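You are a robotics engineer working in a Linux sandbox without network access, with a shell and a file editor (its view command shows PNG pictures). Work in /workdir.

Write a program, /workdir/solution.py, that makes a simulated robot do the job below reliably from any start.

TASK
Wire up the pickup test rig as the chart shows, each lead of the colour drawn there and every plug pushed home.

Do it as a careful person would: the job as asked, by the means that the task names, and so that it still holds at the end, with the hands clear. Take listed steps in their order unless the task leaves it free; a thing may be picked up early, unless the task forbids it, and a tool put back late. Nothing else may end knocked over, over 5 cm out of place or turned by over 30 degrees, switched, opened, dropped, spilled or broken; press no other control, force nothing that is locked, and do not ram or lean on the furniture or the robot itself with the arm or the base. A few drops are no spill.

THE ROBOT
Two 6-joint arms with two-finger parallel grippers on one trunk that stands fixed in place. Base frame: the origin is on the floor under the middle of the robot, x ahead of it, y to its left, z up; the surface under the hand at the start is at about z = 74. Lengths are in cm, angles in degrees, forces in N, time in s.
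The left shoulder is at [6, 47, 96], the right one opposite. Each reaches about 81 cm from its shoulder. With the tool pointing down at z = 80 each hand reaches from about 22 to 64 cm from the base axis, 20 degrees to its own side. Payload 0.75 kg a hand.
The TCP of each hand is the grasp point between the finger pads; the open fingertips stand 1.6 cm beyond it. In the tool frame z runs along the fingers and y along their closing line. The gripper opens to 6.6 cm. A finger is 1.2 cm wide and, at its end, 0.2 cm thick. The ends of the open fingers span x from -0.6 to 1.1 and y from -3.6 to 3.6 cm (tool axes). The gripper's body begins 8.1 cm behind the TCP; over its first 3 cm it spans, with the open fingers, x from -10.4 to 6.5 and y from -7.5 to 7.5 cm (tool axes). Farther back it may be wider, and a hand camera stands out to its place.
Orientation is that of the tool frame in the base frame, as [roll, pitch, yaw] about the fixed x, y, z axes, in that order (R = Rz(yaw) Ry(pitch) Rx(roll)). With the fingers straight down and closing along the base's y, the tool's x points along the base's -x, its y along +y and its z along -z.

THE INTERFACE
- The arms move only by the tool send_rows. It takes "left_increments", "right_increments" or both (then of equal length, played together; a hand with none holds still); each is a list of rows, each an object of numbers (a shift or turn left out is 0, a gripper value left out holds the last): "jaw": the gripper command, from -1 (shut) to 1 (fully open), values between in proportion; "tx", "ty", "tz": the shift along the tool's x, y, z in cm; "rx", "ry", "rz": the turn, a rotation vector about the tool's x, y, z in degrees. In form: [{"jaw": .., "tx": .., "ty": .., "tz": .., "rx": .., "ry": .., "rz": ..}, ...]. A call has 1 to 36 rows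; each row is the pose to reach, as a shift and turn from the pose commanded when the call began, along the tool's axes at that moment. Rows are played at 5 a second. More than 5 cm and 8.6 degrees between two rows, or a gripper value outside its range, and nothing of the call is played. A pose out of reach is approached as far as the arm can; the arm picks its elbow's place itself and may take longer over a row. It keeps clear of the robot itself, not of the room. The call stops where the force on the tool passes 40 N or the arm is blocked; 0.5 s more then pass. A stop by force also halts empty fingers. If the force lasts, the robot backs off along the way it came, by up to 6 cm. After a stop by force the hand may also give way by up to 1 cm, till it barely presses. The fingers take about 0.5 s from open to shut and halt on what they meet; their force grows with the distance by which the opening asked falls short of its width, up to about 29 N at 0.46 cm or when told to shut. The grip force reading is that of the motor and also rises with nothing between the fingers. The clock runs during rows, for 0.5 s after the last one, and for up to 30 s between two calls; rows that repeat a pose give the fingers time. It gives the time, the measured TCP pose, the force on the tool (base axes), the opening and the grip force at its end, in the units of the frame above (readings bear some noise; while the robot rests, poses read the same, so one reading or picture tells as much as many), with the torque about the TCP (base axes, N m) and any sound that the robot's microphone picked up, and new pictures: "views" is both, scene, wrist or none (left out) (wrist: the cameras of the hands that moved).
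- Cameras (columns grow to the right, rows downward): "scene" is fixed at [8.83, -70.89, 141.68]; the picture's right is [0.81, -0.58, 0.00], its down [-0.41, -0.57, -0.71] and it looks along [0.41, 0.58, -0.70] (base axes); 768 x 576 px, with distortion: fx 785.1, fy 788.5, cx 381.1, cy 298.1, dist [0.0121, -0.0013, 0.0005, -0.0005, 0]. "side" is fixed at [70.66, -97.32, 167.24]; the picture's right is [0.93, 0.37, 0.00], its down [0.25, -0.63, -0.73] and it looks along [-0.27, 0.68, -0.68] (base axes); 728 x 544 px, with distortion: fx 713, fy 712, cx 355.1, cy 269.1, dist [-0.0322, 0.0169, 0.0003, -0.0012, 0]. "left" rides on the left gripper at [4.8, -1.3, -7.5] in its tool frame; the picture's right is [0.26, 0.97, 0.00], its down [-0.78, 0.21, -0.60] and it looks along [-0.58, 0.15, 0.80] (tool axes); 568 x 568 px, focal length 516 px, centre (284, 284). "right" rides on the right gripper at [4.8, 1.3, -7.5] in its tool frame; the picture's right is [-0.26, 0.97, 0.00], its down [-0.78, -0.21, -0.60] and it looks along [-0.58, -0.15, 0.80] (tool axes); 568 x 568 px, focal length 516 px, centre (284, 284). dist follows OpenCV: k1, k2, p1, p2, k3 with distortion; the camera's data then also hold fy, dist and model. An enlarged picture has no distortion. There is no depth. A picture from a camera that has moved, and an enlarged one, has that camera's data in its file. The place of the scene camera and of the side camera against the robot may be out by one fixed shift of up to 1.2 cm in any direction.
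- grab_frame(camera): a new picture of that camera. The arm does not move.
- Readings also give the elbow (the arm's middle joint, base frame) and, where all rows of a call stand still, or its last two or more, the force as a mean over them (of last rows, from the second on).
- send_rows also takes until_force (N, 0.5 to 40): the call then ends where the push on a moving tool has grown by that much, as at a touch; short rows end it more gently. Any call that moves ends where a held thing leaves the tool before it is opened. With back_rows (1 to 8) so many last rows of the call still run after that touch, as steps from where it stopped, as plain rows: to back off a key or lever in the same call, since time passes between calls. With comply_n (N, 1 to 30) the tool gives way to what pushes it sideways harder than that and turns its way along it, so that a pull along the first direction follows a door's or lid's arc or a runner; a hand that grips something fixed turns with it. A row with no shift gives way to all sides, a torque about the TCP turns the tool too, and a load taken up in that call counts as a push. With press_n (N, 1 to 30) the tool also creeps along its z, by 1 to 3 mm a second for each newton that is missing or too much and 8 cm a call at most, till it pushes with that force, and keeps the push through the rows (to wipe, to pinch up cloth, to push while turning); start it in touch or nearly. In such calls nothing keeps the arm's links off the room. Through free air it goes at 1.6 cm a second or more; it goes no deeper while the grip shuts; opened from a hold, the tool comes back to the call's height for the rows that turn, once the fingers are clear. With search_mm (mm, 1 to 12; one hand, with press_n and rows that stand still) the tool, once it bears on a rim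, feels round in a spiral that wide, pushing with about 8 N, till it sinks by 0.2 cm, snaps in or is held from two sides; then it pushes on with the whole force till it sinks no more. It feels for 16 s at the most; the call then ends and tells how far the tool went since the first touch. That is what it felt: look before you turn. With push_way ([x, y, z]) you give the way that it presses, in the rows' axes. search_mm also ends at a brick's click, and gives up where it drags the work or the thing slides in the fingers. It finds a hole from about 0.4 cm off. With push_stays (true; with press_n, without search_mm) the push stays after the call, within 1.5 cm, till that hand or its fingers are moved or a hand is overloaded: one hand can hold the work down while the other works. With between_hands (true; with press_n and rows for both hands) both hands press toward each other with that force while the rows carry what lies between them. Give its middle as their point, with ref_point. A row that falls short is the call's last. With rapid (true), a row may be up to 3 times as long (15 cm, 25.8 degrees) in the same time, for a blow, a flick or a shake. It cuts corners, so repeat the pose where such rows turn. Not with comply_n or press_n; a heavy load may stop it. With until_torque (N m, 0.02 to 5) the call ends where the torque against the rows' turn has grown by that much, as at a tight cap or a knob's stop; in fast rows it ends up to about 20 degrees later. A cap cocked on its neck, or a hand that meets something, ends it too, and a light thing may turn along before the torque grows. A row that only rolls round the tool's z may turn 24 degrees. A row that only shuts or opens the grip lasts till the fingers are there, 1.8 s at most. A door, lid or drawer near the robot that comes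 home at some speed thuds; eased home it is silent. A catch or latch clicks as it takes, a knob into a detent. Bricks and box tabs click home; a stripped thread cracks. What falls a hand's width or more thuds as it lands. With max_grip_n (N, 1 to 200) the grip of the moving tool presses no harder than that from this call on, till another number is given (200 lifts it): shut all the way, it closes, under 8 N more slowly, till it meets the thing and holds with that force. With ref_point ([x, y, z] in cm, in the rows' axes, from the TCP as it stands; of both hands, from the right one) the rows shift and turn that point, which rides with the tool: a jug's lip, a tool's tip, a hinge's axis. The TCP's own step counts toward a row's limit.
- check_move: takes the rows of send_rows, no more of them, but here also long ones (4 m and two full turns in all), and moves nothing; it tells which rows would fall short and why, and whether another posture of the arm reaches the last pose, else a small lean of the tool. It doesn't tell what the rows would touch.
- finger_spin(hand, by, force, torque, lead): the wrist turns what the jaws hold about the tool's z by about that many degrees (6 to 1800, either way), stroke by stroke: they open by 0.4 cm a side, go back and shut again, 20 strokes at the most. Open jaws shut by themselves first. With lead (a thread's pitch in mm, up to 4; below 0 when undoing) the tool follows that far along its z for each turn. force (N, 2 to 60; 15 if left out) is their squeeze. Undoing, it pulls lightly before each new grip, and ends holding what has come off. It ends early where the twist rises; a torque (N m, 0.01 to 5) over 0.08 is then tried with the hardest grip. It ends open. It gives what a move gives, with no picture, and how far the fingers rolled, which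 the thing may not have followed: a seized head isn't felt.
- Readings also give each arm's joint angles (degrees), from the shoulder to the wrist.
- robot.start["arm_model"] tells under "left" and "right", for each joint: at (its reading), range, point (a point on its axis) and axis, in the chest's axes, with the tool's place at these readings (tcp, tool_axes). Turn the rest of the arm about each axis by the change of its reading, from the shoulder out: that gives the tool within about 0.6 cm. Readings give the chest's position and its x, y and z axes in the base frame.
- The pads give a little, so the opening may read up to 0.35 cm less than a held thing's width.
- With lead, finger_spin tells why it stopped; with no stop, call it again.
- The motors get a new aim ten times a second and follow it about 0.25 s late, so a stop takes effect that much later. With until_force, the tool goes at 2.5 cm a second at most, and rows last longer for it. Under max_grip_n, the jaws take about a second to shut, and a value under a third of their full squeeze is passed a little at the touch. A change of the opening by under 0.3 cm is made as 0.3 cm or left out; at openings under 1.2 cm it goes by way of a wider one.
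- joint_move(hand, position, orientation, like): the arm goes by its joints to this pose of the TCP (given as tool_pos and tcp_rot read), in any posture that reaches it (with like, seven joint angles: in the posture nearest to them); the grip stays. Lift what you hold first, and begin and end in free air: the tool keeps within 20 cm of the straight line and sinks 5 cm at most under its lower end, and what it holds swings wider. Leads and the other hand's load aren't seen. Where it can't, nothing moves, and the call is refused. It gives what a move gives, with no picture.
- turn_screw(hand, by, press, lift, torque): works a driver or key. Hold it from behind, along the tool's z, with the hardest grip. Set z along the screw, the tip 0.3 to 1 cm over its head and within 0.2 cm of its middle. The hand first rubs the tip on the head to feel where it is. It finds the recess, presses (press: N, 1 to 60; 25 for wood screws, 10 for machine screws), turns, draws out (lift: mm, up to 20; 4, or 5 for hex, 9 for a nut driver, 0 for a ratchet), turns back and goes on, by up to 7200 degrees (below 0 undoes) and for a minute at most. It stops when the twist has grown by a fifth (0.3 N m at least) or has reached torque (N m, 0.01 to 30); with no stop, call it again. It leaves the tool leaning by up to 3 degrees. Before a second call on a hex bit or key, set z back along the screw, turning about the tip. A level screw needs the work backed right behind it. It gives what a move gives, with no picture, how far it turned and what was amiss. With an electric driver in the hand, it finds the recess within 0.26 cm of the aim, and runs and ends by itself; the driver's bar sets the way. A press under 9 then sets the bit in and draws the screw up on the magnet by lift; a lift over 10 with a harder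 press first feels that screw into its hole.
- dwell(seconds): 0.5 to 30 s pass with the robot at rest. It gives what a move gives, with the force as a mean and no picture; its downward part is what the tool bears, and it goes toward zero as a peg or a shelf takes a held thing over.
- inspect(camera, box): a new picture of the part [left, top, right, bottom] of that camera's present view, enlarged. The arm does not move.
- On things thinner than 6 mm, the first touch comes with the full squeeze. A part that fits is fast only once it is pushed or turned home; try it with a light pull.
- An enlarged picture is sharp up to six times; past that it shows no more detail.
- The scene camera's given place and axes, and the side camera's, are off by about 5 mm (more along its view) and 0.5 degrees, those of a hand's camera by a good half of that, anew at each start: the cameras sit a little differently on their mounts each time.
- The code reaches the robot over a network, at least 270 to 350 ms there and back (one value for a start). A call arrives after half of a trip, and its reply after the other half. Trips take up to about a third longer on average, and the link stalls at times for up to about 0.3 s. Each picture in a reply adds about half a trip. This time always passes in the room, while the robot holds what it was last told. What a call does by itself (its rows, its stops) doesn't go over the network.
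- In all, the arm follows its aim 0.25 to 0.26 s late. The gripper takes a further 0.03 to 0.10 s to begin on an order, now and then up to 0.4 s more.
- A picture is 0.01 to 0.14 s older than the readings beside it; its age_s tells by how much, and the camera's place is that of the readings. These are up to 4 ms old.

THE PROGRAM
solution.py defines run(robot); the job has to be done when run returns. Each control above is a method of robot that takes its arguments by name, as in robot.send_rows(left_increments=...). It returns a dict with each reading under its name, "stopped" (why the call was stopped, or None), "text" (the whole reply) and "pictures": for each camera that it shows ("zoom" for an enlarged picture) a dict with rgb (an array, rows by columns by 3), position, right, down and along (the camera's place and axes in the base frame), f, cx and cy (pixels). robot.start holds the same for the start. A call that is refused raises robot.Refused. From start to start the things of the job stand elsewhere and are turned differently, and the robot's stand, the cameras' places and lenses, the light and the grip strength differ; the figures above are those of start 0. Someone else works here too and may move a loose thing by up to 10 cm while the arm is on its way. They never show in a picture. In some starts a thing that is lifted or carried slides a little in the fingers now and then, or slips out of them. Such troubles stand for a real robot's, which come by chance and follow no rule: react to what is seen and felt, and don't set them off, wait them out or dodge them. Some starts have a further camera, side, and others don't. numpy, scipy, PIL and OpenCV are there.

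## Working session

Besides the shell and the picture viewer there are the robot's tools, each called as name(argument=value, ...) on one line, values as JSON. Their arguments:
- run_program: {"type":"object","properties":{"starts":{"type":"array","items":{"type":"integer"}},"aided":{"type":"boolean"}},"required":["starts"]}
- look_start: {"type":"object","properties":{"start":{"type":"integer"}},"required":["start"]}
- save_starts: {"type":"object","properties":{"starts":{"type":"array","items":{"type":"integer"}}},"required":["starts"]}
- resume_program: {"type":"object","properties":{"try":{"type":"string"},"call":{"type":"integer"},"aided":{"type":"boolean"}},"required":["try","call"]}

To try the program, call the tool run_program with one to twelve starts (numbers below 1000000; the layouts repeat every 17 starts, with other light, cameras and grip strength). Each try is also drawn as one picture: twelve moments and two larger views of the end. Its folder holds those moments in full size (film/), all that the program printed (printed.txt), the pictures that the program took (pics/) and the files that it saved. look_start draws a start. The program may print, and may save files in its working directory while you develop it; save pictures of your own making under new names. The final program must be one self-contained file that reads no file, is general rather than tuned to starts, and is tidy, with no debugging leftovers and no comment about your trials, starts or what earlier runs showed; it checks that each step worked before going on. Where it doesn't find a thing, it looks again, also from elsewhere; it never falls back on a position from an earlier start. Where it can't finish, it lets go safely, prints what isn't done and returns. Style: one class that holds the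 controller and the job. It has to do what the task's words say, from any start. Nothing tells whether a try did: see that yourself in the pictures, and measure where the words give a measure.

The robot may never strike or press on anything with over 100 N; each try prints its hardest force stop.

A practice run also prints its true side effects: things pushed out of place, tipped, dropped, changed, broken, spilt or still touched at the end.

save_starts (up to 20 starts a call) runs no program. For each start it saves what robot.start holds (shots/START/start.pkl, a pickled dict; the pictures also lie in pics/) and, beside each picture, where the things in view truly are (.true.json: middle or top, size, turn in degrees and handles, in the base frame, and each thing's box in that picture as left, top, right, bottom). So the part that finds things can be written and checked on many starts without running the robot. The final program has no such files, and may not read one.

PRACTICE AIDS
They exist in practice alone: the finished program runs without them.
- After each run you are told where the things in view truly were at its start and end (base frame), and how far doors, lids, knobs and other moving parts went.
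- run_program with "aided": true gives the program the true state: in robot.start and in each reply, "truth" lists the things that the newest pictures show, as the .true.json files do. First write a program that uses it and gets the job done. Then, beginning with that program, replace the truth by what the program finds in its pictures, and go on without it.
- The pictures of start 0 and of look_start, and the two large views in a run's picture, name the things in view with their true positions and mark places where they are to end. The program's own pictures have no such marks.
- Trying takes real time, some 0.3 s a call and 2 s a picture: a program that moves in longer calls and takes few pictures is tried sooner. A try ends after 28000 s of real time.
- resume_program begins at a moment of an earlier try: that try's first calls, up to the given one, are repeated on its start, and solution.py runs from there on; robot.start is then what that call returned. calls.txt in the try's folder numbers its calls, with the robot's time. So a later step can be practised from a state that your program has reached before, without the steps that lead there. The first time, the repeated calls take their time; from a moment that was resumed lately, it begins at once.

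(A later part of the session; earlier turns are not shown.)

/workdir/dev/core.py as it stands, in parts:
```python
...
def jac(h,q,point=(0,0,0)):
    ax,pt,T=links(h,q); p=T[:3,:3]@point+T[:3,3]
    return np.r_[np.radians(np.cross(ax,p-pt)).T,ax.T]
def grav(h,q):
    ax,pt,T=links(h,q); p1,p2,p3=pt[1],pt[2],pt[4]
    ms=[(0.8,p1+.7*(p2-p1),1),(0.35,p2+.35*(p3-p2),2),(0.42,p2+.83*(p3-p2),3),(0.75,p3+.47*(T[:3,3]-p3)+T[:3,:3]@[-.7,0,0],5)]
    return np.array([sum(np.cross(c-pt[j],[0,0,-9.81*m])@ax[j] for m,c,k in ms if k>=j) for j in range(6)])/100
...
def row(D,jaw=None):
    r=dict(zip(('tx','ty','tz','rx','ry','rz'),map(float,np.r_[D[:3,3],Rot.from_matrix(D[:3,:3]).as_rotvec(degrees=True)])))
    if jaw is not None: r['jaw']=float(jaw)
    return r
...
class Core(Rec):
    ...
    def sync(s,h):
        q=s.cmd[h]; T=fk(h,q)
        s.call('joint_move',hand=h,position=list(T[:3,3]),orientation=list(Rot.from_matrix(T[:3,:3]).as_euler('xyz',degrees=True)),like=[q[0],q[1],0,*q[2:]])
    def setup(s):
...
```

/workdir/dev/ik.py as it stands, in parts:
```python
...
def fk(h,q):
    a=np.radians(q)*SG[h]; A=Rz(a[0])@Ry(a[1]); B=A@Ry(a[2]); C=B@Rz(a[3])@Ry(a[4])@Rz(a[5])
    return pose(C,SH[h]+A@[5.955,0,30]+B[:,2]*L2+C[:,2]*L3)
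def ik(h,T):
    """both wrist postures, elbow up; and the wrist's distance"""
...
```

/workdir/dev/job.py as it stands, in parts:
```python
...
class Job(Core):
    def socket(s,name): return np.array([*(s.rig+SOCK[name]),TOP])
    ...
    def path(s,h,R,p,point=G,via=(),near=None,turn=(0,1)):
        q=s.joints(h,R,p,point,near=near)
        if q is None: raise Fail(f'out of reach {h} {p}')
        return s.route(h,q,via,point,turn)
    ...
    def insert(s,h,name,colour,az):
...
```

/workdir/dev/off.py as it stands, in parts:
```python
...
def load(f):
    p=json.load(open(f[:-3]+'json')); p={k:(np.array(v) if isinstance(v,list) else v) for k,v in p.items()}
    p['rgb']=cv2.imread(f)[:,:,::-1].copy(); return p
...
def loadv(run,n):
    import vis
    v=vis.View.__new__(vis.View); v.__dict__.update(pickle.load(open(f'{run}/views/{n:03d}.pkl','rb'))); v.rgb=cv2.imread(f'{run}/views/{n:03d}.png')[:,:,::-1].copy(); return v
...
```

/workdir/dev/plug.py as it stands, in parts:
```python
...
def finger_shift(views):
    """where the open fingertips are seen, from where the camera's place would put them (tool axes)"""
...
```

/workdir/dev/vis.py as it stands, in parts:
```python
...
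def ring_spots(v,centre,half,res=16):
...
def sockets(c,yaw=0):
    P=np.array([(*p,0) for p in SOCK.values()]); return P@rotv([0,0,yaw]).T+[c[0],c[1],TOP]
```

View /workdir/view/a.png

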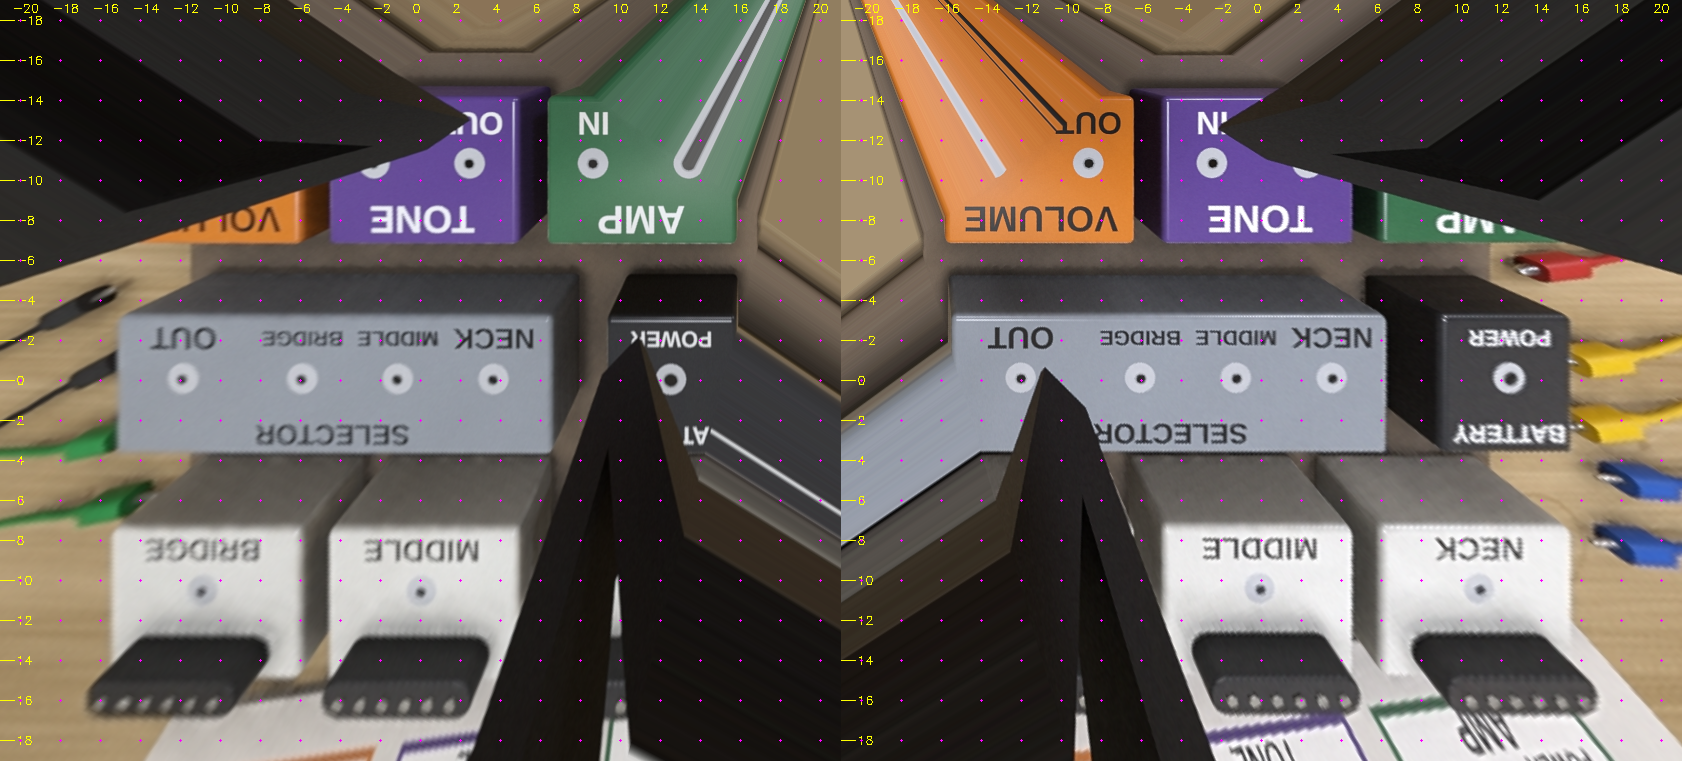

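```bash
mkdir -p /workdir/src && cd /workdir/src && cat > a_base.py <<'E'
"""Wires up the pickup test rig with two arms.

For each lead one hand picks up a plug, and the other pinches the cord near the second plug, so that this hangs
ready. The first hand puts its plug in, takes the hanging one and puts that in too. The hand cameras find the things
and check the steps; a hole is found by sight and touch, and a plug is home when it has snapped in.
Lengths are in cm, angles in degrees, forces in N.
"""
from itertools import product
from types import SimpleNamespace

import cv2
import numpy as np
from scipy.ndimage import maximum_filter
from scipy.optimize import least_squares
from scipy.spatial.transform import Rotation

# The chart: colour, the two sockets, and the hand on whose side they lie. Far sockets come first.
CHART = [('yellow', 'middle pickup', 'selector middle', 'left'),
         ('blue', 'selector neck', 'neck pickup', 'left'),
         ('green', 'selector bridge', 'bridge pickup', 'right'),
         ('black', 'tone out', 'amp in', 'left'),
         ('black', 'tone in', 'volume out', 'right'),
         ('black', 'selector out', 'volume in', 'right'),
         ('red', 'battery', 'amp power', 'left')]
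PIN = {'yellow': 1.4, 'blue': 1.4, 'green': 1.4, 'black': 1.4, 'red': 1.0}
BODY = 1.3  # half the length of a plug's body

# The rig, from its middle. A box is its x, y, half length, half width and top.
TABLE, TOP = 74.0, 78.2
SOCKETS = {'neck pickup': (10.6, 11), 'middle pickup': (10.6, 0), 'bridge pickup': (10.6, -11),
           'selector neck': (0, 3.6), 'selector middle': (0, -1.2), 'selector bridge': (0, -6),
           'selector out': (0, -12), 'battery': (0, 12.5), 'amp power': (-10.8, 13.4), 'amp in': (-10.8, 8.6),
           'tone out': (-10.8, 2.4), 'tone in': (-10.8, -2.4), 'volume out': (-10.8, -8.6), 'volume in': (-10.8, -13.4)}
BOXES = [(0, 0, 16.5, 17.5, 75.2), (0, -4.4, 3.5, 10.9, TOP), (0, 12.5, 3.5, 3.1, TOP)] + [
    (x, y, length, width, top) for y in (-11, 0, 11)
    for x, length, width, top in ((-10.5, 3.6, 4.7, TOP), (10.8, 3.7, 4.7, TOP), (13.5, .9, 3.6, TOP + 1))]

# The arms. Joint vectors leave out the third reading, which never moves.
SIDE = {'left': 1, 'right': -1}
OTHER = {'left': 'right', 'right': 'left'}
SHOULDER = {'left': np.array([6, 47, 96.]), 'right': np.array([6, -47, 96.])}
SENSE = {'left': np.array([-1, 1, 1, -1, 1, -1]), 'right': np.ones(6)}
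UPPER_ARM, FOREARM, HAND_LENGTH = np.array([5.955, 0, 30]), 30.0, 19.975
LOWEST, HIGHEST = np.array([-171, -100, 6, -171, -101, -171]), np.array([171, 66, 174, 171, 122, 171])
NEUTRAL = np.array([0, 0, 0, 0, 60, 0])
STIFFNESS = np.array([1.8, 5.3, 4.6, 1, 1, .5])  # N m for each degree between command and joint
FRICTION = np.array([.1, .68, .42, .2, .22, .25])  # degrees that a moving joint trails its command
SAG = np.array([0, -.14, -.11, -.8, -.3, 0])  # degrees of command for each N m of weight
DOWNWARD = np.array([1, 1, -1, 0, 0, 0])  # the way that the big joints slide in a stroke

# Places in the tool frame. A plug is held at TILT to the fingers, its pin on the camera's side.
TILT = 50
GRASP, TABLE_GRASP = np.array([.05, 0, 1]), np.array([.15, 0, 1.25])
PINCH, CORNER = np.array([.2, 0, 0]), np.array([.75, 0, 1.55])
FINGER = ((1.65, -.3, .88, .3), (-1.5, -1, 1.55, 1.3), (-5, -1.6, 2.4, 3.5))  # z, span of x, thickness
HAND = np.array([p for x0, x1, y, z0, z1 in ((-3, 3, 7.6, -11.1, -8.1), (-10.4, 6.5, 2.3, -12, -8.1),
                                             (-1.5, 2, 4.2, -8.1, -4.5), (-3.5, 3.5, 3.5, -20, -12))
                 for p in product(np.linspace(x0, x1, 8), np.linspace(-y, y, 7), (z0, z1))])
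UP, ACROSS, LEVEL = np.array([0, 0, 1.]), np.array([0, 1., 0]), np.array([1, 1, 0.])


# ---------------------------------------------------------------- geometry

def length(v):
    return np.linalg.norm(v, axis=-1)


def unit(v):
    return np.asarray(v, float) / length(v)[..., None]


def turn(degrees):
    """The rotation matrix of a rotation vector."""
    return cv2.Rodrigues(np.radians(np.asarray(degrees, float)))[0]


def pose(R=np.eye(3), p=(0, 0, 0)):
    T = np.eye(4)
    T[:3, :3], T[:3, 3] = R, p
    return T


def inverse(T):
    return pose(T[:3, :3].T, -T[:3, :3].T @ T[:3, 3])


def moved(T, points):
    return np.asarray(points) @ T[:3, :3].T + T[:3, 3]


def twist(A, B):
    """The shift and the turn that lead from pose A to pose B."""
    return np.r_[B[:3, 3] - A[:3, 3], Rotation.from_matrix(B[:3, :3] @ A[:3, :3].T).as_rotvec(degrees=True)]


def heading(azimuth):
    return turn(UP * azimuth)[:, 0]


def azimuth_of(d):
    return np.degrees(np.arctan2(d[1], d[0]))


def tilt_of(axis):
    return np.degrees(np.arctan2(axis[0], axis[2]))


def lean(azimuth, tilt):
    """The tool points toward the azimuth, by tilt from straight down; above 0 the camera is underneath."""
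    return turn(UP * azimuth) @ turn(ACROSS * -tilt) @ np.diag([-1., 1, -1])


def grasp_frame(axis, closing, tilt=TILT):
    """The tool's orientation that has a thing's axis at this tilt to the fingers and closes across it."""
    closing = unit(closing - axis * (closing @ axis))
    return np.c_[np.cross(closing, axis), closing, axis] @ turn(ACROSS * -tilt)


def square_to(axis):
    """Two directions at right angles to each other and to the axis."""
    return np.linalg.svd(axis[None])[2][1:]


def grid(centre, half, step):
    spans = [c + np.arange(-(h // step), h // step + 1) * step for c, h in zip(centre, half)]
    return np.stack(np.meshgrid(*spans), -1).reshape(-1, 3)


def between(points, at, places):
    """Linear interpolation between the rows of points, which stand at these places."""
    return np.array([np.interp(at, places, column) for column in np.transpose(points)]).T


def finger_points(width):
    """Points on the surface of both fingers at this opening."""
    slices = between(FINGER, np.linspace(0, 2, 7), range(3))
    return np.array([(x, side * (width / 2 + y), z) for side in (-1, 1) for z, x0, x1, thick in slices
                     for x in (x0, x1) for y in (-.04, thick)])


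# ---------------------------------------------------------------- the arm's model

def links(hand, q):
    """The joints' axes, a point on each, and the tool's pose."""
    frames = [np.eye(3)]
    for angle, axis in zip(q * SENSE[hand], (UP, ACROSS, ACROSS, UP, ACROSS, UP)):
        frames.append(frames[-1] @ turn(axis * angle))
    axes = np.array([R[:, k] for R, k in zip(frames, (2, 1, 1, 2, 1, 2))]) * SENSE[hand][:, None]
    elbow = SHOULDER[hand] + frames[2] @ UPPER_ARM
    wrist = elbow + frames[3][:, 2] * FOREARM
    return axes, np.repeat([SHOULDER[hand], elbow, wrist], 2, 0), pose(frames[6], wrist + frames[6][:, 2] * HAND_LENGTH)


def forward(hand, q):
    return links(hand, q)[2]


def postures(hand, T):
    """Both postures of the wrist that give this pose, and how far the wrist is from the shoulder."""
    w = T[:3, 3] - HAND_LENGTH * T[:3, 2] - SHOULDER[hand]
    upper, crook = length(UPPER_ARM), np.arctan2(UPPER_ARM[0], UPPER_ARM[2])
    bend = np.arccos(np.clip((w @ w - upper ** 2 - FOREARM ** 2) / (2 * upper * FOREARM), -1, 1))
    rise = np.arctan2(length(w[:2]), w[2]) - np.arctan2(FOREARM * np.sin(bend), upper + FOREARM * np.cos(bend))
    arm = np.degrees([np.arctan2(w[1], w[0]), rise - crook, bend + crook])
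    W = (turn(UP * arm[0]) @ turn(ACROSS * (arm[1] + arm[2]))).T @ T[:3, :3]
    wrist = np.degrees([np.arctan2(W[1, 2], W[0, 2]), np.arccos(np.clip(W[2, 2], -1, 1)),
                        np.arctan2(W[2, 1], -W[2, 0])])
    flipped = (wrist * [1, -1, 1] + [0, 180, 0]) % 360 - 180
    return [np.r_[arm, end] * SENSE[hand] for end in (wrist, flipped)], length(w)


def jacobian(hand, q, point=(0, 0, 0)):
    """The shift of a point of the tool, and the tool's turn, for a degree of each joint."""
    axes, pivots, T = links(hand, q)
    return np.r_[np.radians(np.cross(axes, moved(T, point) - pivots)).T, axes.T]


def sag(hand, q):
    """What the command has to add to a posture for the arm's own weight."""
    axes, pivots, T = links(hand, q)
    shoulder, elbow, wrist = pivots[::2]
    masses = [(.8, shoulder + .7 * (elbow - shoulder), 1), (.35, elbow + .35 * (wrist - elbow), 2),
              (.42, elbow + .83 * (wrist - elbow), 3), (.75, moved(T, [-.7, 0, -.53 * HAND_LENGTH]), 5)]
    torque = sum((np.cross(place - pivots, -UP * 9.81 * kg) * axes).sum(1) * (np.arange(6) <= last)
                 for kg, place, last in masses)
    return SAG * torque / 100


def strain(hand, q, point, force):
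    """What the command has to add to a posture for this point of the tool to push with this force."""
    return np.degrees(jacobian(hand, q, point)[:3].T @ force) / 100 / STIFFNESS

E
cat > b_vision.py <<'E'

# ---------------------------------------------------------------- pictures

def make_view(picture):
    U, _, V = np.linalg.svd(np.array([picture['right'], picture['down'], picture['along']]).T)
    view = SimpleNamespace(rgb=picture['rgb'], T=pose(U @ V, picture['position']),
                           f=np.array([picture['f'], picture.get('fy', picture['f'])], float),
                           c=np.array([picture['cx'], picture['cy']], float) - .5)
    if 'dist' in picture:
        K = np.array([[view.f[0], 0, view.c[0]], [0, view.f[1], view.c[1]], [0, 0, 1]])
        view.rgb = cv2.undistort(view.rgb, K, np.array(picture['dist'], float))
    return view


def project(view, points, T=None):
    T = view.T if T is None else T
    d = (np.asarray(points, float) - T[:3, 3]) @ T[:3, :3]
    return d[..., :2] / np.maximum(d[..., 2:], 1e-3) * view.f + view.c


def ray(view, uv):
    return unit(np.concatenate([(uv - view.c) / view.f, np.ones(uv.shape[:-1] + (1,))], -1) @ view.T[:3, :3].T)


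def hit(view, uv, z):
    """Where the rays through these pixels meet the height z."""
    d = ray(view, uv)
    return view.T[:3, 3] + d * (z - view.T[2, 3]) / d[..., 2:]


def scale(view, points):
    """Pixels for a cm at about the distance of these points."""
    return view.f[0] / np.median(length(points - view.T[:3, 3]))


def sample(image, uv):
    """The image's values at a table of pixels; zero outside it."""
    parts = np.array_split(uv.astype(np.float32), len(uv) // 30000 + 1)
    return np.dstack([np.concatenate([cv2.remap(np.ascontiguousarray(image[..., k:k + 4]), p, None, cv2.INTER_LINEAR)
                                      for p in parts]) for k in range(0, image.shape[2], 4)])


def top_view(view, centre, half, z, res):
    """The picture laid out flat at height z, res pixels to a cm; where it is valid; and each pixel's place."""
    spans = [c - h + np.arange(int(2 * h * res) + 1) / res for c, h in zip(centre, half)]
    places = np.stack(np.meshgrid(*spans, [z], indexing='ij'), -1)[:, :, 0]
    uv = project(view, places).astype(np.float32)
    valid = ((uv > 0) & (uv < np.array(view.rgb.shape[1::-1]) - 1)).all(-1)
    flat = cv2.remap(view.rgb, uv, None, cv2.INTER_LINEAR, borderMode=cv2.BORDER_REPLICATE)
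    return flat.astype(np.float32), valid, places


def ring_mean(image, inner, outer, res):
    n = int(outer * res + 1)
    r = np.hypot(*np.mgrid[-n:n + 1, -n:n + 1])
    kernel = np.clip(outer * res - r + .5, 0, 1) * (np.clip(r - inner * res + .5, 0, 1) if inner else 1)
    return cv2.filter2D(image.astype(np.float32), -1, kernel / kernel.sum())


def rough_rig(view):
    """The rig's middle, from the green, purple and orange boxes in its front row."""
    flat, valid, places = top_view(view, (45, 0), (35, 35), TOP, 4)
    r, g, b = np.moveaxis(cv2.GaussianBlur(flat, (0, 0), 1) + 4, 2, 0)
    boxes = {11: (g > 1.2 * r) & (g > 1.1 * b), 0: (b > 1.35 * g) & (r > 1.08 * g), -11: (r > 1.45 * g) & (g > 1.7 * b)}
    score = sum(np.roll(cv2.blur((mask & valid).astype(np.float32), (33, 25)), -4 * y, 1) for y, mask in boxes.items())
    return places.reshape(-1, 3)[cv2.GaussianBlur(score, (0, 0), 3).argmax(), :2] + [10.8, 0]


def empty_sockets(view, rig, res=16):
    """Dark holes in bright rings on top of the rig: column, row and clearness of each."""
    flat, valid, places = top_view(view, rig, (19, 22), TOP, res)
    grey = flat.min(2)
    ring, hole = ring_mean(grey, .38, .6, res), ring_mean(grey, 0, .2, res)
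    uneven = np.sqrt(np.maximum(ring_mean(grey * grey, .38, .6, res) - ring * ring, 0))
    tint = ring_mean(flat.max(2) - grey, .38, .6, res)
    score = (ring - hole) / (uneven + .06 * ring + .15 * tint + 2) * (ring_mean(valid, .38, .6, res) > .99)
    r, found = int(.42 * res), []
    disc = np.hypot(*np.mgrid[-r:r + 1, -r:r + 1]) <= r
    for i, j in np.argwhere(((score == maximum_filter(score, res)) & (score > 1.6))[r:-r, r:-r]) + r:
        patch, depth = np.s_[i - r:i + r + 1, j - r:j + r + 1], ring[i, j] - hole[i, j]
        weight = np.clip(ring[i, j] - .25 * depth - grey[patch], 0, .5 * depth) * disc
        found.append([*project(view, np.tensordot(weight, places[patch]) / weight.sum()), score[i, j]])
    return np.reshape(found, (-1, 3))


def match_sockets(view, sockets, spots, most_turn, slack=1.0):
    """Pairs sockets with spots by turning the camera; gives the indices of both."""
    distance = length(sockets - view.T[:3, 3])
    wanted, seen = unit(sockets - view.T[:3, 3]), ray(view, spots[:, :2])
    pairs = np.argwhere(wanted @ seen.T > np.cos(np.radians(most_turn)))
    best, match = 0, np.zeros((2, 0), int)
    for k, (i, j) in enumerate(pairs):
        for m, n in pairs[:k]:
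            if i == m or j == n or abs(length(wanted[i] - wanted[m]) / length(seen[j] - seen[n]) - 1) > .1:
                continue
            U, _, V = np.linalg.svd(wanted[[i, m]].T @ seen[[j, n]])
            R = U @ np.diag([1, 1, np.linalg.det(U @ V)]) @ V
            angle = np.degrees(np.arccos(np.clip((np.trace(R) - 1) / 2, -1, 1)))
            miss = length(wanted[:, None] - seen @ R.T) * distance[:, None]
            good = np.nonzero(miss.min(1) < slack)[0]
            nearest = miss.argmin(1)[good]
            score = (1 - .4 * miss[good, nearest] / slack) @ np.minimum(spots[nearest, 2], 4) - .1 * angle
            if angle < most_turn and score > best:
                best, match = score, (good, nearest)
    return match


def hole_pixel(view, socket, spread, res=40):
    """The hole that is seen within about spread of the socket, at close range, and its contrast."""
    flat, valid, places = top_view(view, socket, (2, 2), socket[2], res)
    grey = cv2.GaussianBlur(np.log(flat.min(2) + 4), (0, 0), 2.5)
    ring = [np.roll(grey, np.round(19 * heading(a)[:2]).astype(int), (0, 1)) for a in range(0, 360, 30)]
    off = length(project(view, places) - project(view, socket)) / scale(view, socket)
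    rough = (np.sort(ring, 0)[2:8].mean(0) - ring_mean(grey, 0, .19, res)) * valid * np.exp(-.5 * (off / spread) ** 2)
    near = length(places - places.reshape(-1, 3)[rough.argmax()]) < .25
    fine = (ring_mean(grey, .36, .56, res) - ring_mean(grey, 0, .2, res)) * valid * near
    return project(view, places.reshape(-1, 3)[fine.argmax()]), fine.max()


def log_colour(view, blur):
    return np.log(cv2.GaussianBlur(view.rgb.astype(np.float32), (0, 0), blur) + 4)


def wood_colour(views):
    """The table's log colour, against which a camera's colours are judged."""
    L = np.log(np.reshape([view.rgb for view in views], (-1, 3)) + 4.)
    red, blue = L[:, 0] - L[:, 1], L[:, 2] - L[:, 1]
    wood = (red > .02) & (red < .35) & (blue < -.12) & (blue > -.75) & (L[:, 1] > np.log(85))
    return np.median(L[wood], 0) if wood.sum() > 50 else np.log([175., 150, 105])


def ramp(x, start, end):
    return np.clip((x - start) / (end - start), 0, 1)


def paint(L, colour):
    """How much log colours, less that of the wood, look like a lead's colour, from 0 to 1."""
    light, red, blue = L[..., 1], L[..., 0] - L[..., 1], L[..., 2] - L[..., 1]
    if colour == 'red':
        return ramp(red, .25, .6) * ramp(blue, -.45, -.18)
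    if colour == 'yellow':
        return ramp(blue, -.2, -.5) * ramp(abs(red), .36, .24)
    if colour == 'green':
        return ramp(red, -.3, -.6) * ramp(blue, .55, .3)
    if colour == 'blue':
        return ramp(blue, .47, .66) * ramp(red, -.24, -.42)
    neutral = ramp(abs(red + .15), .4, .25) * ramp(blue, .85, .65)
    return ramp(light, -.2, -.5) * neutral * np.maximum(ramp(blue, .12, .25), ramp(light, -1, -1.4))


def layers(view, colour, blur, gloss=0, past_fingers=True):
    """For each pixel: three log colours, its paint with highlights up to gloss wide filled in, and whether it
    shows the room rather than a finger."""
    L = log_colour(view, blur) - view.wood
    shown = np.ones(L.shape[:2], np.uint8)
    if past_fingers:
        for finger in np.split(moved(view.tool, finger_points(view.width)), 2):
            cv2.fillConvexPoly(shown, cv2.convexHull(project(view, finger).astype(np.int32)), 0)
    painted = cv2.morphologyEx((paint(L, colour) * shown).astype(np.float32), cv2.MORPH_CLOSE,
                               cv2.getStructuringElement(cv2.MORPH_ELLIPSE, (int(gloss) | 1,) * 2))
    return np.dstack([L, painted, shown]).astype(np.float32)


def fingertip_shift(views):
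    """Where the open fingertips are seen, from where the camera's place would put them (tool axes)."""
    view, image = views[0], np.median([log_colour(view, .8) for view in views], 0)
    T, points, outward = inverse(view.tool) @ view.T, [], []
    for side in (-1, 1):
        corners = np.array([(-.2, 0, 1.6), (.8, 0, 1.6), (.8, .12, 1.6), (1, .85, .6)]) + ACROSS * view.width / 2
        corners[:, 1] *= side
        uv = project(view, corners, T)
        for i in (0, 2):
            normal = unit((uv[i + 1] - uv[i])[::-1] * [1, -1])
            points += list(between(corners[i:i + 2], np.linspace(.08, .92, 8), (0, 1)))
            outward += [normal * np.sign(normal @ (uv[i] - uv.mean(0)))] * 8
    shift = np.zeros(3)
    for half, step, band in (((.7, .5, .9), .06, 4), ((.22,) * 3, .03, 1.3), ((.075,) * 3, .01, 1.3)):
        shifts = grid(shift, half, step)
        uv, out = project(view, shifts[:, None] + points, T), band * np.array(outward)
        edge = (sample(image, uv + out) - sample(image, uv - out)).mean(2).clip(0)
        shift = shifts[np.log((edge / (edge + .5)).reshape(len(shifts), 4, -1).mean(2) + .05).mean(1).argmax()]
    return shift


# ---------------------------------------------------------------- plugs and cords
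# A plug's pose is the middle of its body and its axis, which points toward the pin.

INSIDE = np.array([*product((-1, -.35, .35, 1), (-.4, 0, .4)), (-1.6, 0), (-2, 0), (-2.5, 0)]).T
FLAT_AXES = np.array([heading(a) for a in range(0, 360, 15)])
ALL_AXES = np.array([lean(a, tilt)[:, 2] for tilt in range(10, 140, 20)
                     for a in np.linspace(0, 360, int(18 * np.sin(np.radians(tilt))), endpoint=False)])


def outline(colour, close):
    """Points on a plug's outline, as columns: along, across, the radius of the rim that the point lies on,
    the way out (along, across), and the part of the outline that it belongs to."""
    pin, r, rows = PIN[colour], .275 if colour == 'red' else .175, []
    end = BODY + pin
    for s in (-1, 1):
        rows += [(BODY + pin * f, s * r, 0, 0, s, 4) for f in (.35, .55, .75)]
        if close:
            rows += [(a, s * .62, 0, 0, s, 0) for a in np.linspace(-1.1, 1.1, 6)]
            rows += [(BODY + .04, s * b, .6, 1, 0, 1) for b in (.06, .24, .34)]
            rows += [(-BODY, s * b, .64, -1, 0, 2) for b in (.44, .5)]
            rows += [(a, s * b, 0, 0, s, 3) for a, b in ((-1.6, .36), (-1.9, .325), (-2.2, .29))]
            rows += [(end, s * r * .2, r * .5, 1, 0, 5), (end - .08, s * r * .7, 0, .45, s * .9, 5)]
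        else:
            rows += [(a, s * .63, 0, 0, s, s > 0) for a in np.linspace(-1.1, 1.1, 6)]
            rows += [(BODY, s * b, .66, 1, 0, 2) for b in (.36, .48)] + [(-BODY, s * .48, .66, -1, 0, 3)]
            rows += [(a, s * b, 0, 0, s, 3) for a, b in ((-1.7, .34), (-2.1, .29))]
            rows += [(end, s * r * .3, r * .6, 1, 0, 4)]
    return np.array(rows).T


def plug_pixels(view, T, middles, axes, shape, band):
    """For plugs at these poses: the pixels just inside the outline, those just outside it, and some on the body."""
    along, across, rim, out_along, out_across, _ = shape
    eye = T[:3, 3] - middles
    side = unit(np.cross(axes, eye))
    frame = np.stack([axes, side, np.cross(side, axes)], 1)
    facing = np.sign((eye * axes).sum(1)[:, None] - along)
    bulge = -out_along * facing * np.sqrt(np.maximum(rim ** 2 - across ** 2, 0))

    def pixels(*place):
        return project(view, middles[:, None] + np.stack(np.broadcast_arrays(*place), -1) @ frame, T)

    return (pixels(along - band * out_along, across - band * out_across, bulge),
            pixels(along + band * out_along, across + band * out_across, bulge), pixels(*INSIDE, 0))


def likeness(views, images, colour, middles, axes, band):
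    """How well plugs at these poses fit the pictures, from 0 to 1."""
    shape = outline(colour, False)
    parts = np.eye(5)[shape[5].astype(int)]
    fill = fill_count = edge = edge_count = 0
    for view, image in zip(views, images):
        inner, outer, body = (sample(image, uv) for uv in plug_pixels(view, view.T, middles, axes, shape, band))
        fill, fill_count = fill + (body[..., 3] * body[..., 4]).sum(1), fill_count + body[..., 4].sum(1)
        shown, step = inner[..., 4] * outer[..., 4], length((inner - outer)[..., :3])
        edge, edge_count = edge + (shown * step / (step + .3)) @ parts, edge_count + shown @ parts
    return fill / (fill_count + 1) * np.exp(np.log((edge + .1) / (edge_count + .5)).mean(1))


def polish(score, middle, axis, moves, size, halvings):
    """Pattern search for the best pose; a move is a shift and a change of the axis."""
    steps = np.array(list(product((0, -1, 1), repeat=len(moves)))) @ moves
    for _ in range(40):
        middles, axes = middle + size * steps[:, :3], unit(axis + size * steps[:, 3:])
        scores = score(middles, axes)
        best = scores.argmax()
        middle, axis = middles[best], axes[best]
        if best == 0:
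            size, halvings = size / 2, halvings - 1
            if not halvings:
                break
    return SimpleNamespace(middle=middle, axis=axis, score=scores[best])


def find_plugs(views, colour, points, axes, least, shifts=np.eye(3)):
    """The plugs of a colour near these points and axes, best first. A plug may leave its point by these shifts only;
    one that can't rise lies flat."""
    scales = [scale(view, points) for view in views]
    images = [layers(view, colour, max(.05 * s, .7), .8 * s) for view, s in zip(views, scales)]
    looks = np.array([sample(cv2.GaussianBlur(image[..., 3:], (0, 0), .2 * s), project(view, points)[:, None])[:, 0]
                      for view, image, s in zip(views, images, scales)])
    shown = looks[..., 1] > .9
    points = points[((looks[..., 0] * shown).sum(0) > .6 * shown.sum(0)) & (shown.sum(0) > (len(shifts) == 3))]
    if not len(points):
        return []
    scores = np.array([likeness(views, images, colour, points, np.tile(axis, (len(points), 1)), .22) for axis in axes])
    best, found = scores.max(0), []
    for _ in range(8):
        k = best.argmax()
        if best[k] < .7 * least:
            break
        axis = axes[scores[:, k].argmax()]
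        turns = square_to(axis) if np.any(shifts @ UP) else np.cross(UP, axis)[None]
        moves = np.block([[shifts, 0 * shifts], [0 * turns, .6 * turns]])
        plug = polish(lambda *poses: likeness(views, images, colour, *poses, .1), points[k], axis, moves, .12, 4)
        best[(length(points - plug.middle) < 1.1) | (length(points - points[k]) < .8)] = 0
        if plug.score > least and all(length(plug.middle - other.middle) > .9 for other in found):
            found.append(plug)
    return sorted(found, key=lambda plug: -plug.score)


def held_plug(views, colour, guess):
    """The pose, in the tool frame, of the plug between the fingers. Only edges that stay put in all views count."""
    view, shape = views[0], outline(colour, True)
    T, askew = inverse(view.tool) @ view.T, np.cross(ACROSS, guess.axis)
    images = [layers(other, colour, 1.1, 35, False)[..., :4] for other in views]
    part = shape[5].astype(int)
    parts, band = np.eye(6)[part] / np.bincount(part), np.array([.08, .05, .14, .07, .04, .045])[part]
    along_pin = (BODY + PIN[colour] - np.arange(.07, .6, .075))[:, None]

    def score(middles, axes):
        inner, outer, body = plug_pixels(view, T, middles, axes, shape, band)
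        pin = project(view, middles[:, None] + along_pin * axes[:, None], T)
        step = np.exp(np.mean([np.log(.03 + length((sample(i, inner) - sample(i, outer))[..., :3])) for i in images], 0))
        fill = np.mean([sample(i, body)[..., 3].mean(1) for i in images], 0)
        broken = np.mean([length(np.diff(sample(i, pin)[..., :3], axis=1)).max(1) for i in images], 0)
        odd = .5 * np.minimum(broken, .6) + .02 * np.log1p((axes @ askew / .07) ** 2) + .02 * (axes[:, 1] / .03) ** 2
        return np.sqrt(fill) * np.exp(np.log((step / (step + .4)) @ parts).mean(1) - odd)

    middles = guess.middle + grid((0, 0, 0), (1.21, .21, 0), .06) @ [guess.axis, ACROSS, askew]
    axes = [turn(ACROSS * angle) @ guess.axis for angle in range(-30, 31, 3)]
    scores = np.array([score(middles, np.tile(axis, (len(middles), 1))) for axis in axes])
    fits = []
    for k in np.argsort(-scores.max(1))[:3]:
        shifts, turns = np.array([axes[k], ACROSS]), np.array([np.cross(ACROSS, axes[k]) * .8, ACROSS * .3])
        moves = np.block([[shifts, 0 * shifts], [0 * turns, turns]])
        fits.append(polish(score, middles[scores[k].argmax()], axes[k], moves, .03, 3))
    return max(fits, key=lambda fit: fit.score)


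def cordness(view, image, points, ways):
    """How much a cord seems to run through these points along these ways, and whether the points are shown."""
    side = unit(np.cross(ways, points - view.T[:3, 3]))
    looks = sample(image, project(view, points[:, None] + side[:, None] * np.array([[-.36], [0], [.36]])))
    step = length(looks[:, ::2, :3] - looks[:, 1:2, :3]).min(1)
    return looks[:, 1, 3] * step / (step + .3), looks[:, 1, 4]


def trace_cord(views, colour, plug, count):
    """Points on a plug's cord, half a cm apart, from 2 cm behind the plug's middle on; and how clear each is."""
    images = [layers(view, colour, .08 * scale(view, plug.middle)) for view in views]
    bends = np.array([(0, 0)] + [heading(a)[:2] * size for size, step in ((.13, 60), (.32, 30))
                                 for a in range(0, 360, step)])
    paths, clear, totals = (plug.middle - plug.axis * [[1.5], [2]])[None], np.ones((1, 2)), np.zeros(1)
    for _ in range(count - 1):
        ways = np.concatenate([unit(way + bends @ square_to(way)) for way in unit(paths[:, -1] - paths[:, -2])])
        parent = np.repeat(np.arange(len(paths)), len(bends))
        points = paths[parent, -1] + .5 * ways
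        looks = np.array([cordness(view, image, points, ways) for view, image in zip(views, images)])
        gain = ((looks[:, 0] * looks[:, 1]).sum(0) + .05) / (looks[:, 1].sum(0) + .2)
        totals = totals[parent] + gain - np.tile(length(bends) ** 2, len(paths))
        order = np.argsort(-totals)
        keep = order[np.sort(np.unique(np.round(points[order] / .12), axis=0, return_index=True)[1])[:60]]
        paths = np.concatenate([paths[parent[keep]], points[keep, None]], 1)
        clear, totals = np.c_[clear[parent[keep]], gain[keep]], totals[keep]
    return paths[0, 1:], clear[0, 1:]


def cord_in_fingers(view, colour):
    """How clearly a cord of this colour runs out of the shut fingers on the camera's side."""
    lines = np.array([[(x, y + slope * (x - .6), z + .35 * x) for x in np.linspace(1.6, 3.4, 10)]
                      for y, z, slope in product(np.arange(-.3, .31, .1), (-.5, .3, 1.1), np.arange(-.6, .61, .05))])
    lines = moved(view.tool, lines)
    ways = np.repeat(unit(lines[:, -1] - lines[:, 0]), 10, 0)
    clear, _ = cordness(view, layers(view, colour, 1.5, 0, False), lines.reshape(-1, 3), ways)
    return clear.reshape(-1, 10).mean(1).max()

E
cat > t1.py <<'E'
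import sys,pickle,time; sys.path.insert(0,'/workdir/dev')
import job as O, off
exec(open('a_base.py').read()+open('b_vision.py').read())
np.set_printoptions(precision=3,suppress=True,linewidth=170)
q=np.array([30,22,120,-66,-35,23.])
for h in SIDE:
    print(abs(forward(h,q)-O.fk(h,q)).max(),abs(jacobian(h,q,[1,2,3])-O.jac(h,q,[1,2,3])).max(),abs(sag(h,q)-O.SAG*O.grav(h,q)).max(),abs(np.array(postures(h,forward(h,q))[0])-O.ik(h,O.fk(h,q))[0]).max())
A=unit([.3,.5,.1]); print(abs(grasp_frame(A,np.cross(A,UP))-O.grasp_frame(A,np.cross(A,UP))).max(),abs(lean(30,50)-O.lean(30,50)).max())
run='/workdir/runs/028_start22'; st=pickle.load(open(run+'/before_bat.pkl','rb'))
def lv(n):
    v=off.loadv(run,n); v.wood=st['wood'][v.h]; v.width=v.w; return v
v=lv(1); t=time.time(); sp=empty_sockets(v,st['rig']); sp0=O.ring_spots(v,st['rig'],(19,22)); print(len(sp),abs(sp-sp0).max(),match_sockets(v,O.sockets(st['rig']),sp,9),O.match_sockets(v,O.sockets(st['rig']),sp,9,1.)[:3],time.time()-t)
vs=[lv(n) for n in (7,1,2,3,4,5,6)]; print(fingertip_shift(vs),O.finger_shift(vs))
vs=[lv(n) for n in (162,163)]; g=np.array([st['rig'][0]-7,5,99])+heading(-70)*4; t=time.time()
P=find_plugs(vs,'red',grid(g,(6,6,6),.3),[-UP],.45); print(P,time.time()-t); print(O.find_plugs(vs,'red',vs[0].wood,grid(g,(6,6,6),.3),[-UP],O.free_moves,.45))
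t=time.time(); c,cl=trace_cord(vs,'red',P[0],14); print(c-P[0].middle,cl,time.time()-t)
vs=[lv(n) for n in (26,25,24)]; G=SimpleNamespace(middle=np.array([.21,0,1.33]),axis=turn(ACROSS*50)[:,2]); t=time.time(); print(held_plug(vs,'yellow',G),time.time()-t); print(O.held_plug(vs,'yellow',vs[0].wood,G.middle,G.axis))
for n,c in ((22,'yellow'),(23,'yellow'),(164,'red')): print(cord_in_fingers(lv(n),c),O.cord_in_fingers(lv(n),c,lv(n).wood))
S=np.array([*(st['rig']+[10.6,0]),TOP]); print(hole_pixel(lv(27),S,.7),O.hole_pixel(lv(27),S,.7))
vs=[lv(n) for n in (15,16,17)]; pts=grid([st['rig'][0]+2,st['rig'][1]+33,74.6],(29,15,0),.3)
for c in PIN: t=time.time(); print(c,[(p.middle,round(p.score,2)) for p in find_plugs(vs,c,pts,FLAT_AXES,.5,np.eye(3)[:2])],[(p[0],round(p[2],2)) for p in O.find_plugs(vs,c,vs[0].wood,pts,O.FLAT,O.flat_moves,.5)],time.time()-t)
print(len(ALL_AXES),len(HAND))
E
python3 t1.py
```

```text
1.4210854715202004e-14 3.3306690738754696e-16 2.220446049250313e-16 4.263256414560601e-14
1.4210854715202004e-14 2.220446049250313e-16 2.220446049250313e-16 4.263256414560601e-14
1.1102230246251565e-16 1.1102230246251565e-16
15 9.094947017729282e-13 (array([1, 2, 4, 5, 6]), array([13, 12,  8,  7,  6])) [(np.int64(1), np.int64(13)), (np.int64(2), np.int64(12)), (np.int64(4), np.int64(8))] 0.3827056884765625
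[ 0.11 -0.02 -0.13] (array([ 0.11, -0.02, -0.13]), np.float32(0.5671615))
[namespace(middle=array([ 48.963,   2.651, 100.92 ]), axis=array([-0.081,  0.036, -0.996]), score=np.float64(0.6196403502500825)), namespace(middle=array([ 49.593,   3.401, 100.965]), axis=array([ 0.173,  0.301, -0.938]), score=np.float64(0.4509545287436057))] 1.9672870635986328
[(array([ 48.963,   2.651, 100.92 ]), array([-0.081,  0.036, -0.996]), np.float64(0.6196403499568385)), (array([ 49.593,   3.401, 100.965]), array([ 0.173,  0.301, -0.938]), np.float64(0.4509545206226635))]
[[ 0.161 -0.071  1.992]
 [ 0.204 -0.025  2.488]
 [ 0.246  0.022  2.984]
 [ 0.346  0.041  3.474]
 [ 0.447  0.06   3.963]
 [ 0.547  0.079  4.453]
 [ 0.647  0.098  4.942]
 [ 0.748  0.118  5.431]
 [ 0.848  0.137  5.921]
 [ 0.948  0.156  6.41 ]
 [ 1.05   0.11   6.898]
 [ 1.146  0.001  7.376]
 [ 1.241 -0.108  7.855]
 [ 1.336 -0.217  8.333]] [1.    0.799 0.791 0.798 0.805 0.818 0.818 0.816 0.812 0.801 0.807 0.809 0.81  0.81 ] 0.18692827224731445
namespace(middle=array([0.365, 0.052, 1.46 ]), axis=array([0.792, 0.004, 0.61 ]), score=np.float64(0.723555393107934)) 1.9119093418121338
(array([0.365, 0.052, 1.46 ]), array([0.792, 0.004, 0.61 ]), np.float64(0.7235553863501505))
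0.87262744 0.8727313
0.86228293 0.86188
0.16523047 0.1652027
(array([272.928,  32.516]), np.float32(1.0684729)) (array([272.928,  32.516]), np.float32(1.0684729))
yellow [(array([55.695, 16.886, 74.6  ]), np.float64(0.65)), (array([59.655, 17.126, 74.6  ]), np.float64(0.63))] [(array([55.695, 16.886, 74.6  ]), np.float64(0.65)), (array([59.655, 17.126, 74.6  ]), np.float64(0.63))] 3.8837850093841553
blue [(array([63.3  , 23.231, 74.6  ]), np.float64(0.66)), (array([67.2  , 22.346, 74.6  ]), np.float64(0.65))] [(array([63.3  , 23.231, 74.6  ]), np.float64(0.66)), (array([67.2  , 22.346, 74.6  ]), np.float64(0.65))] 3.491734266281128
green [] [] 0.17876815795898438
black [(array([38.625, 21.896, 74.6  ]), np.float64(0.67)), (array([42.555, 22.646, 74.6  ]), np.float64(0.67))] [(array([38.625, 21.896, 74.6  ]), np.float64(0.67)), (array([42.555, 22.646, 74.6  ]), np.float64(0.67))] 5.085451126098633
red [(array([50.67 , 21.266, 74.6  ]), np.float64(0.63)), (array([46.845, 22.391, 74.6  ]), np.float64(0.6))] [(array([50.67 , 21.266, 74.6  ]), np.float64(0.63)), (array([46.845, 22.391, 74.6  ]), np.float64(0.6))] 3.34098744392395
87 448
```

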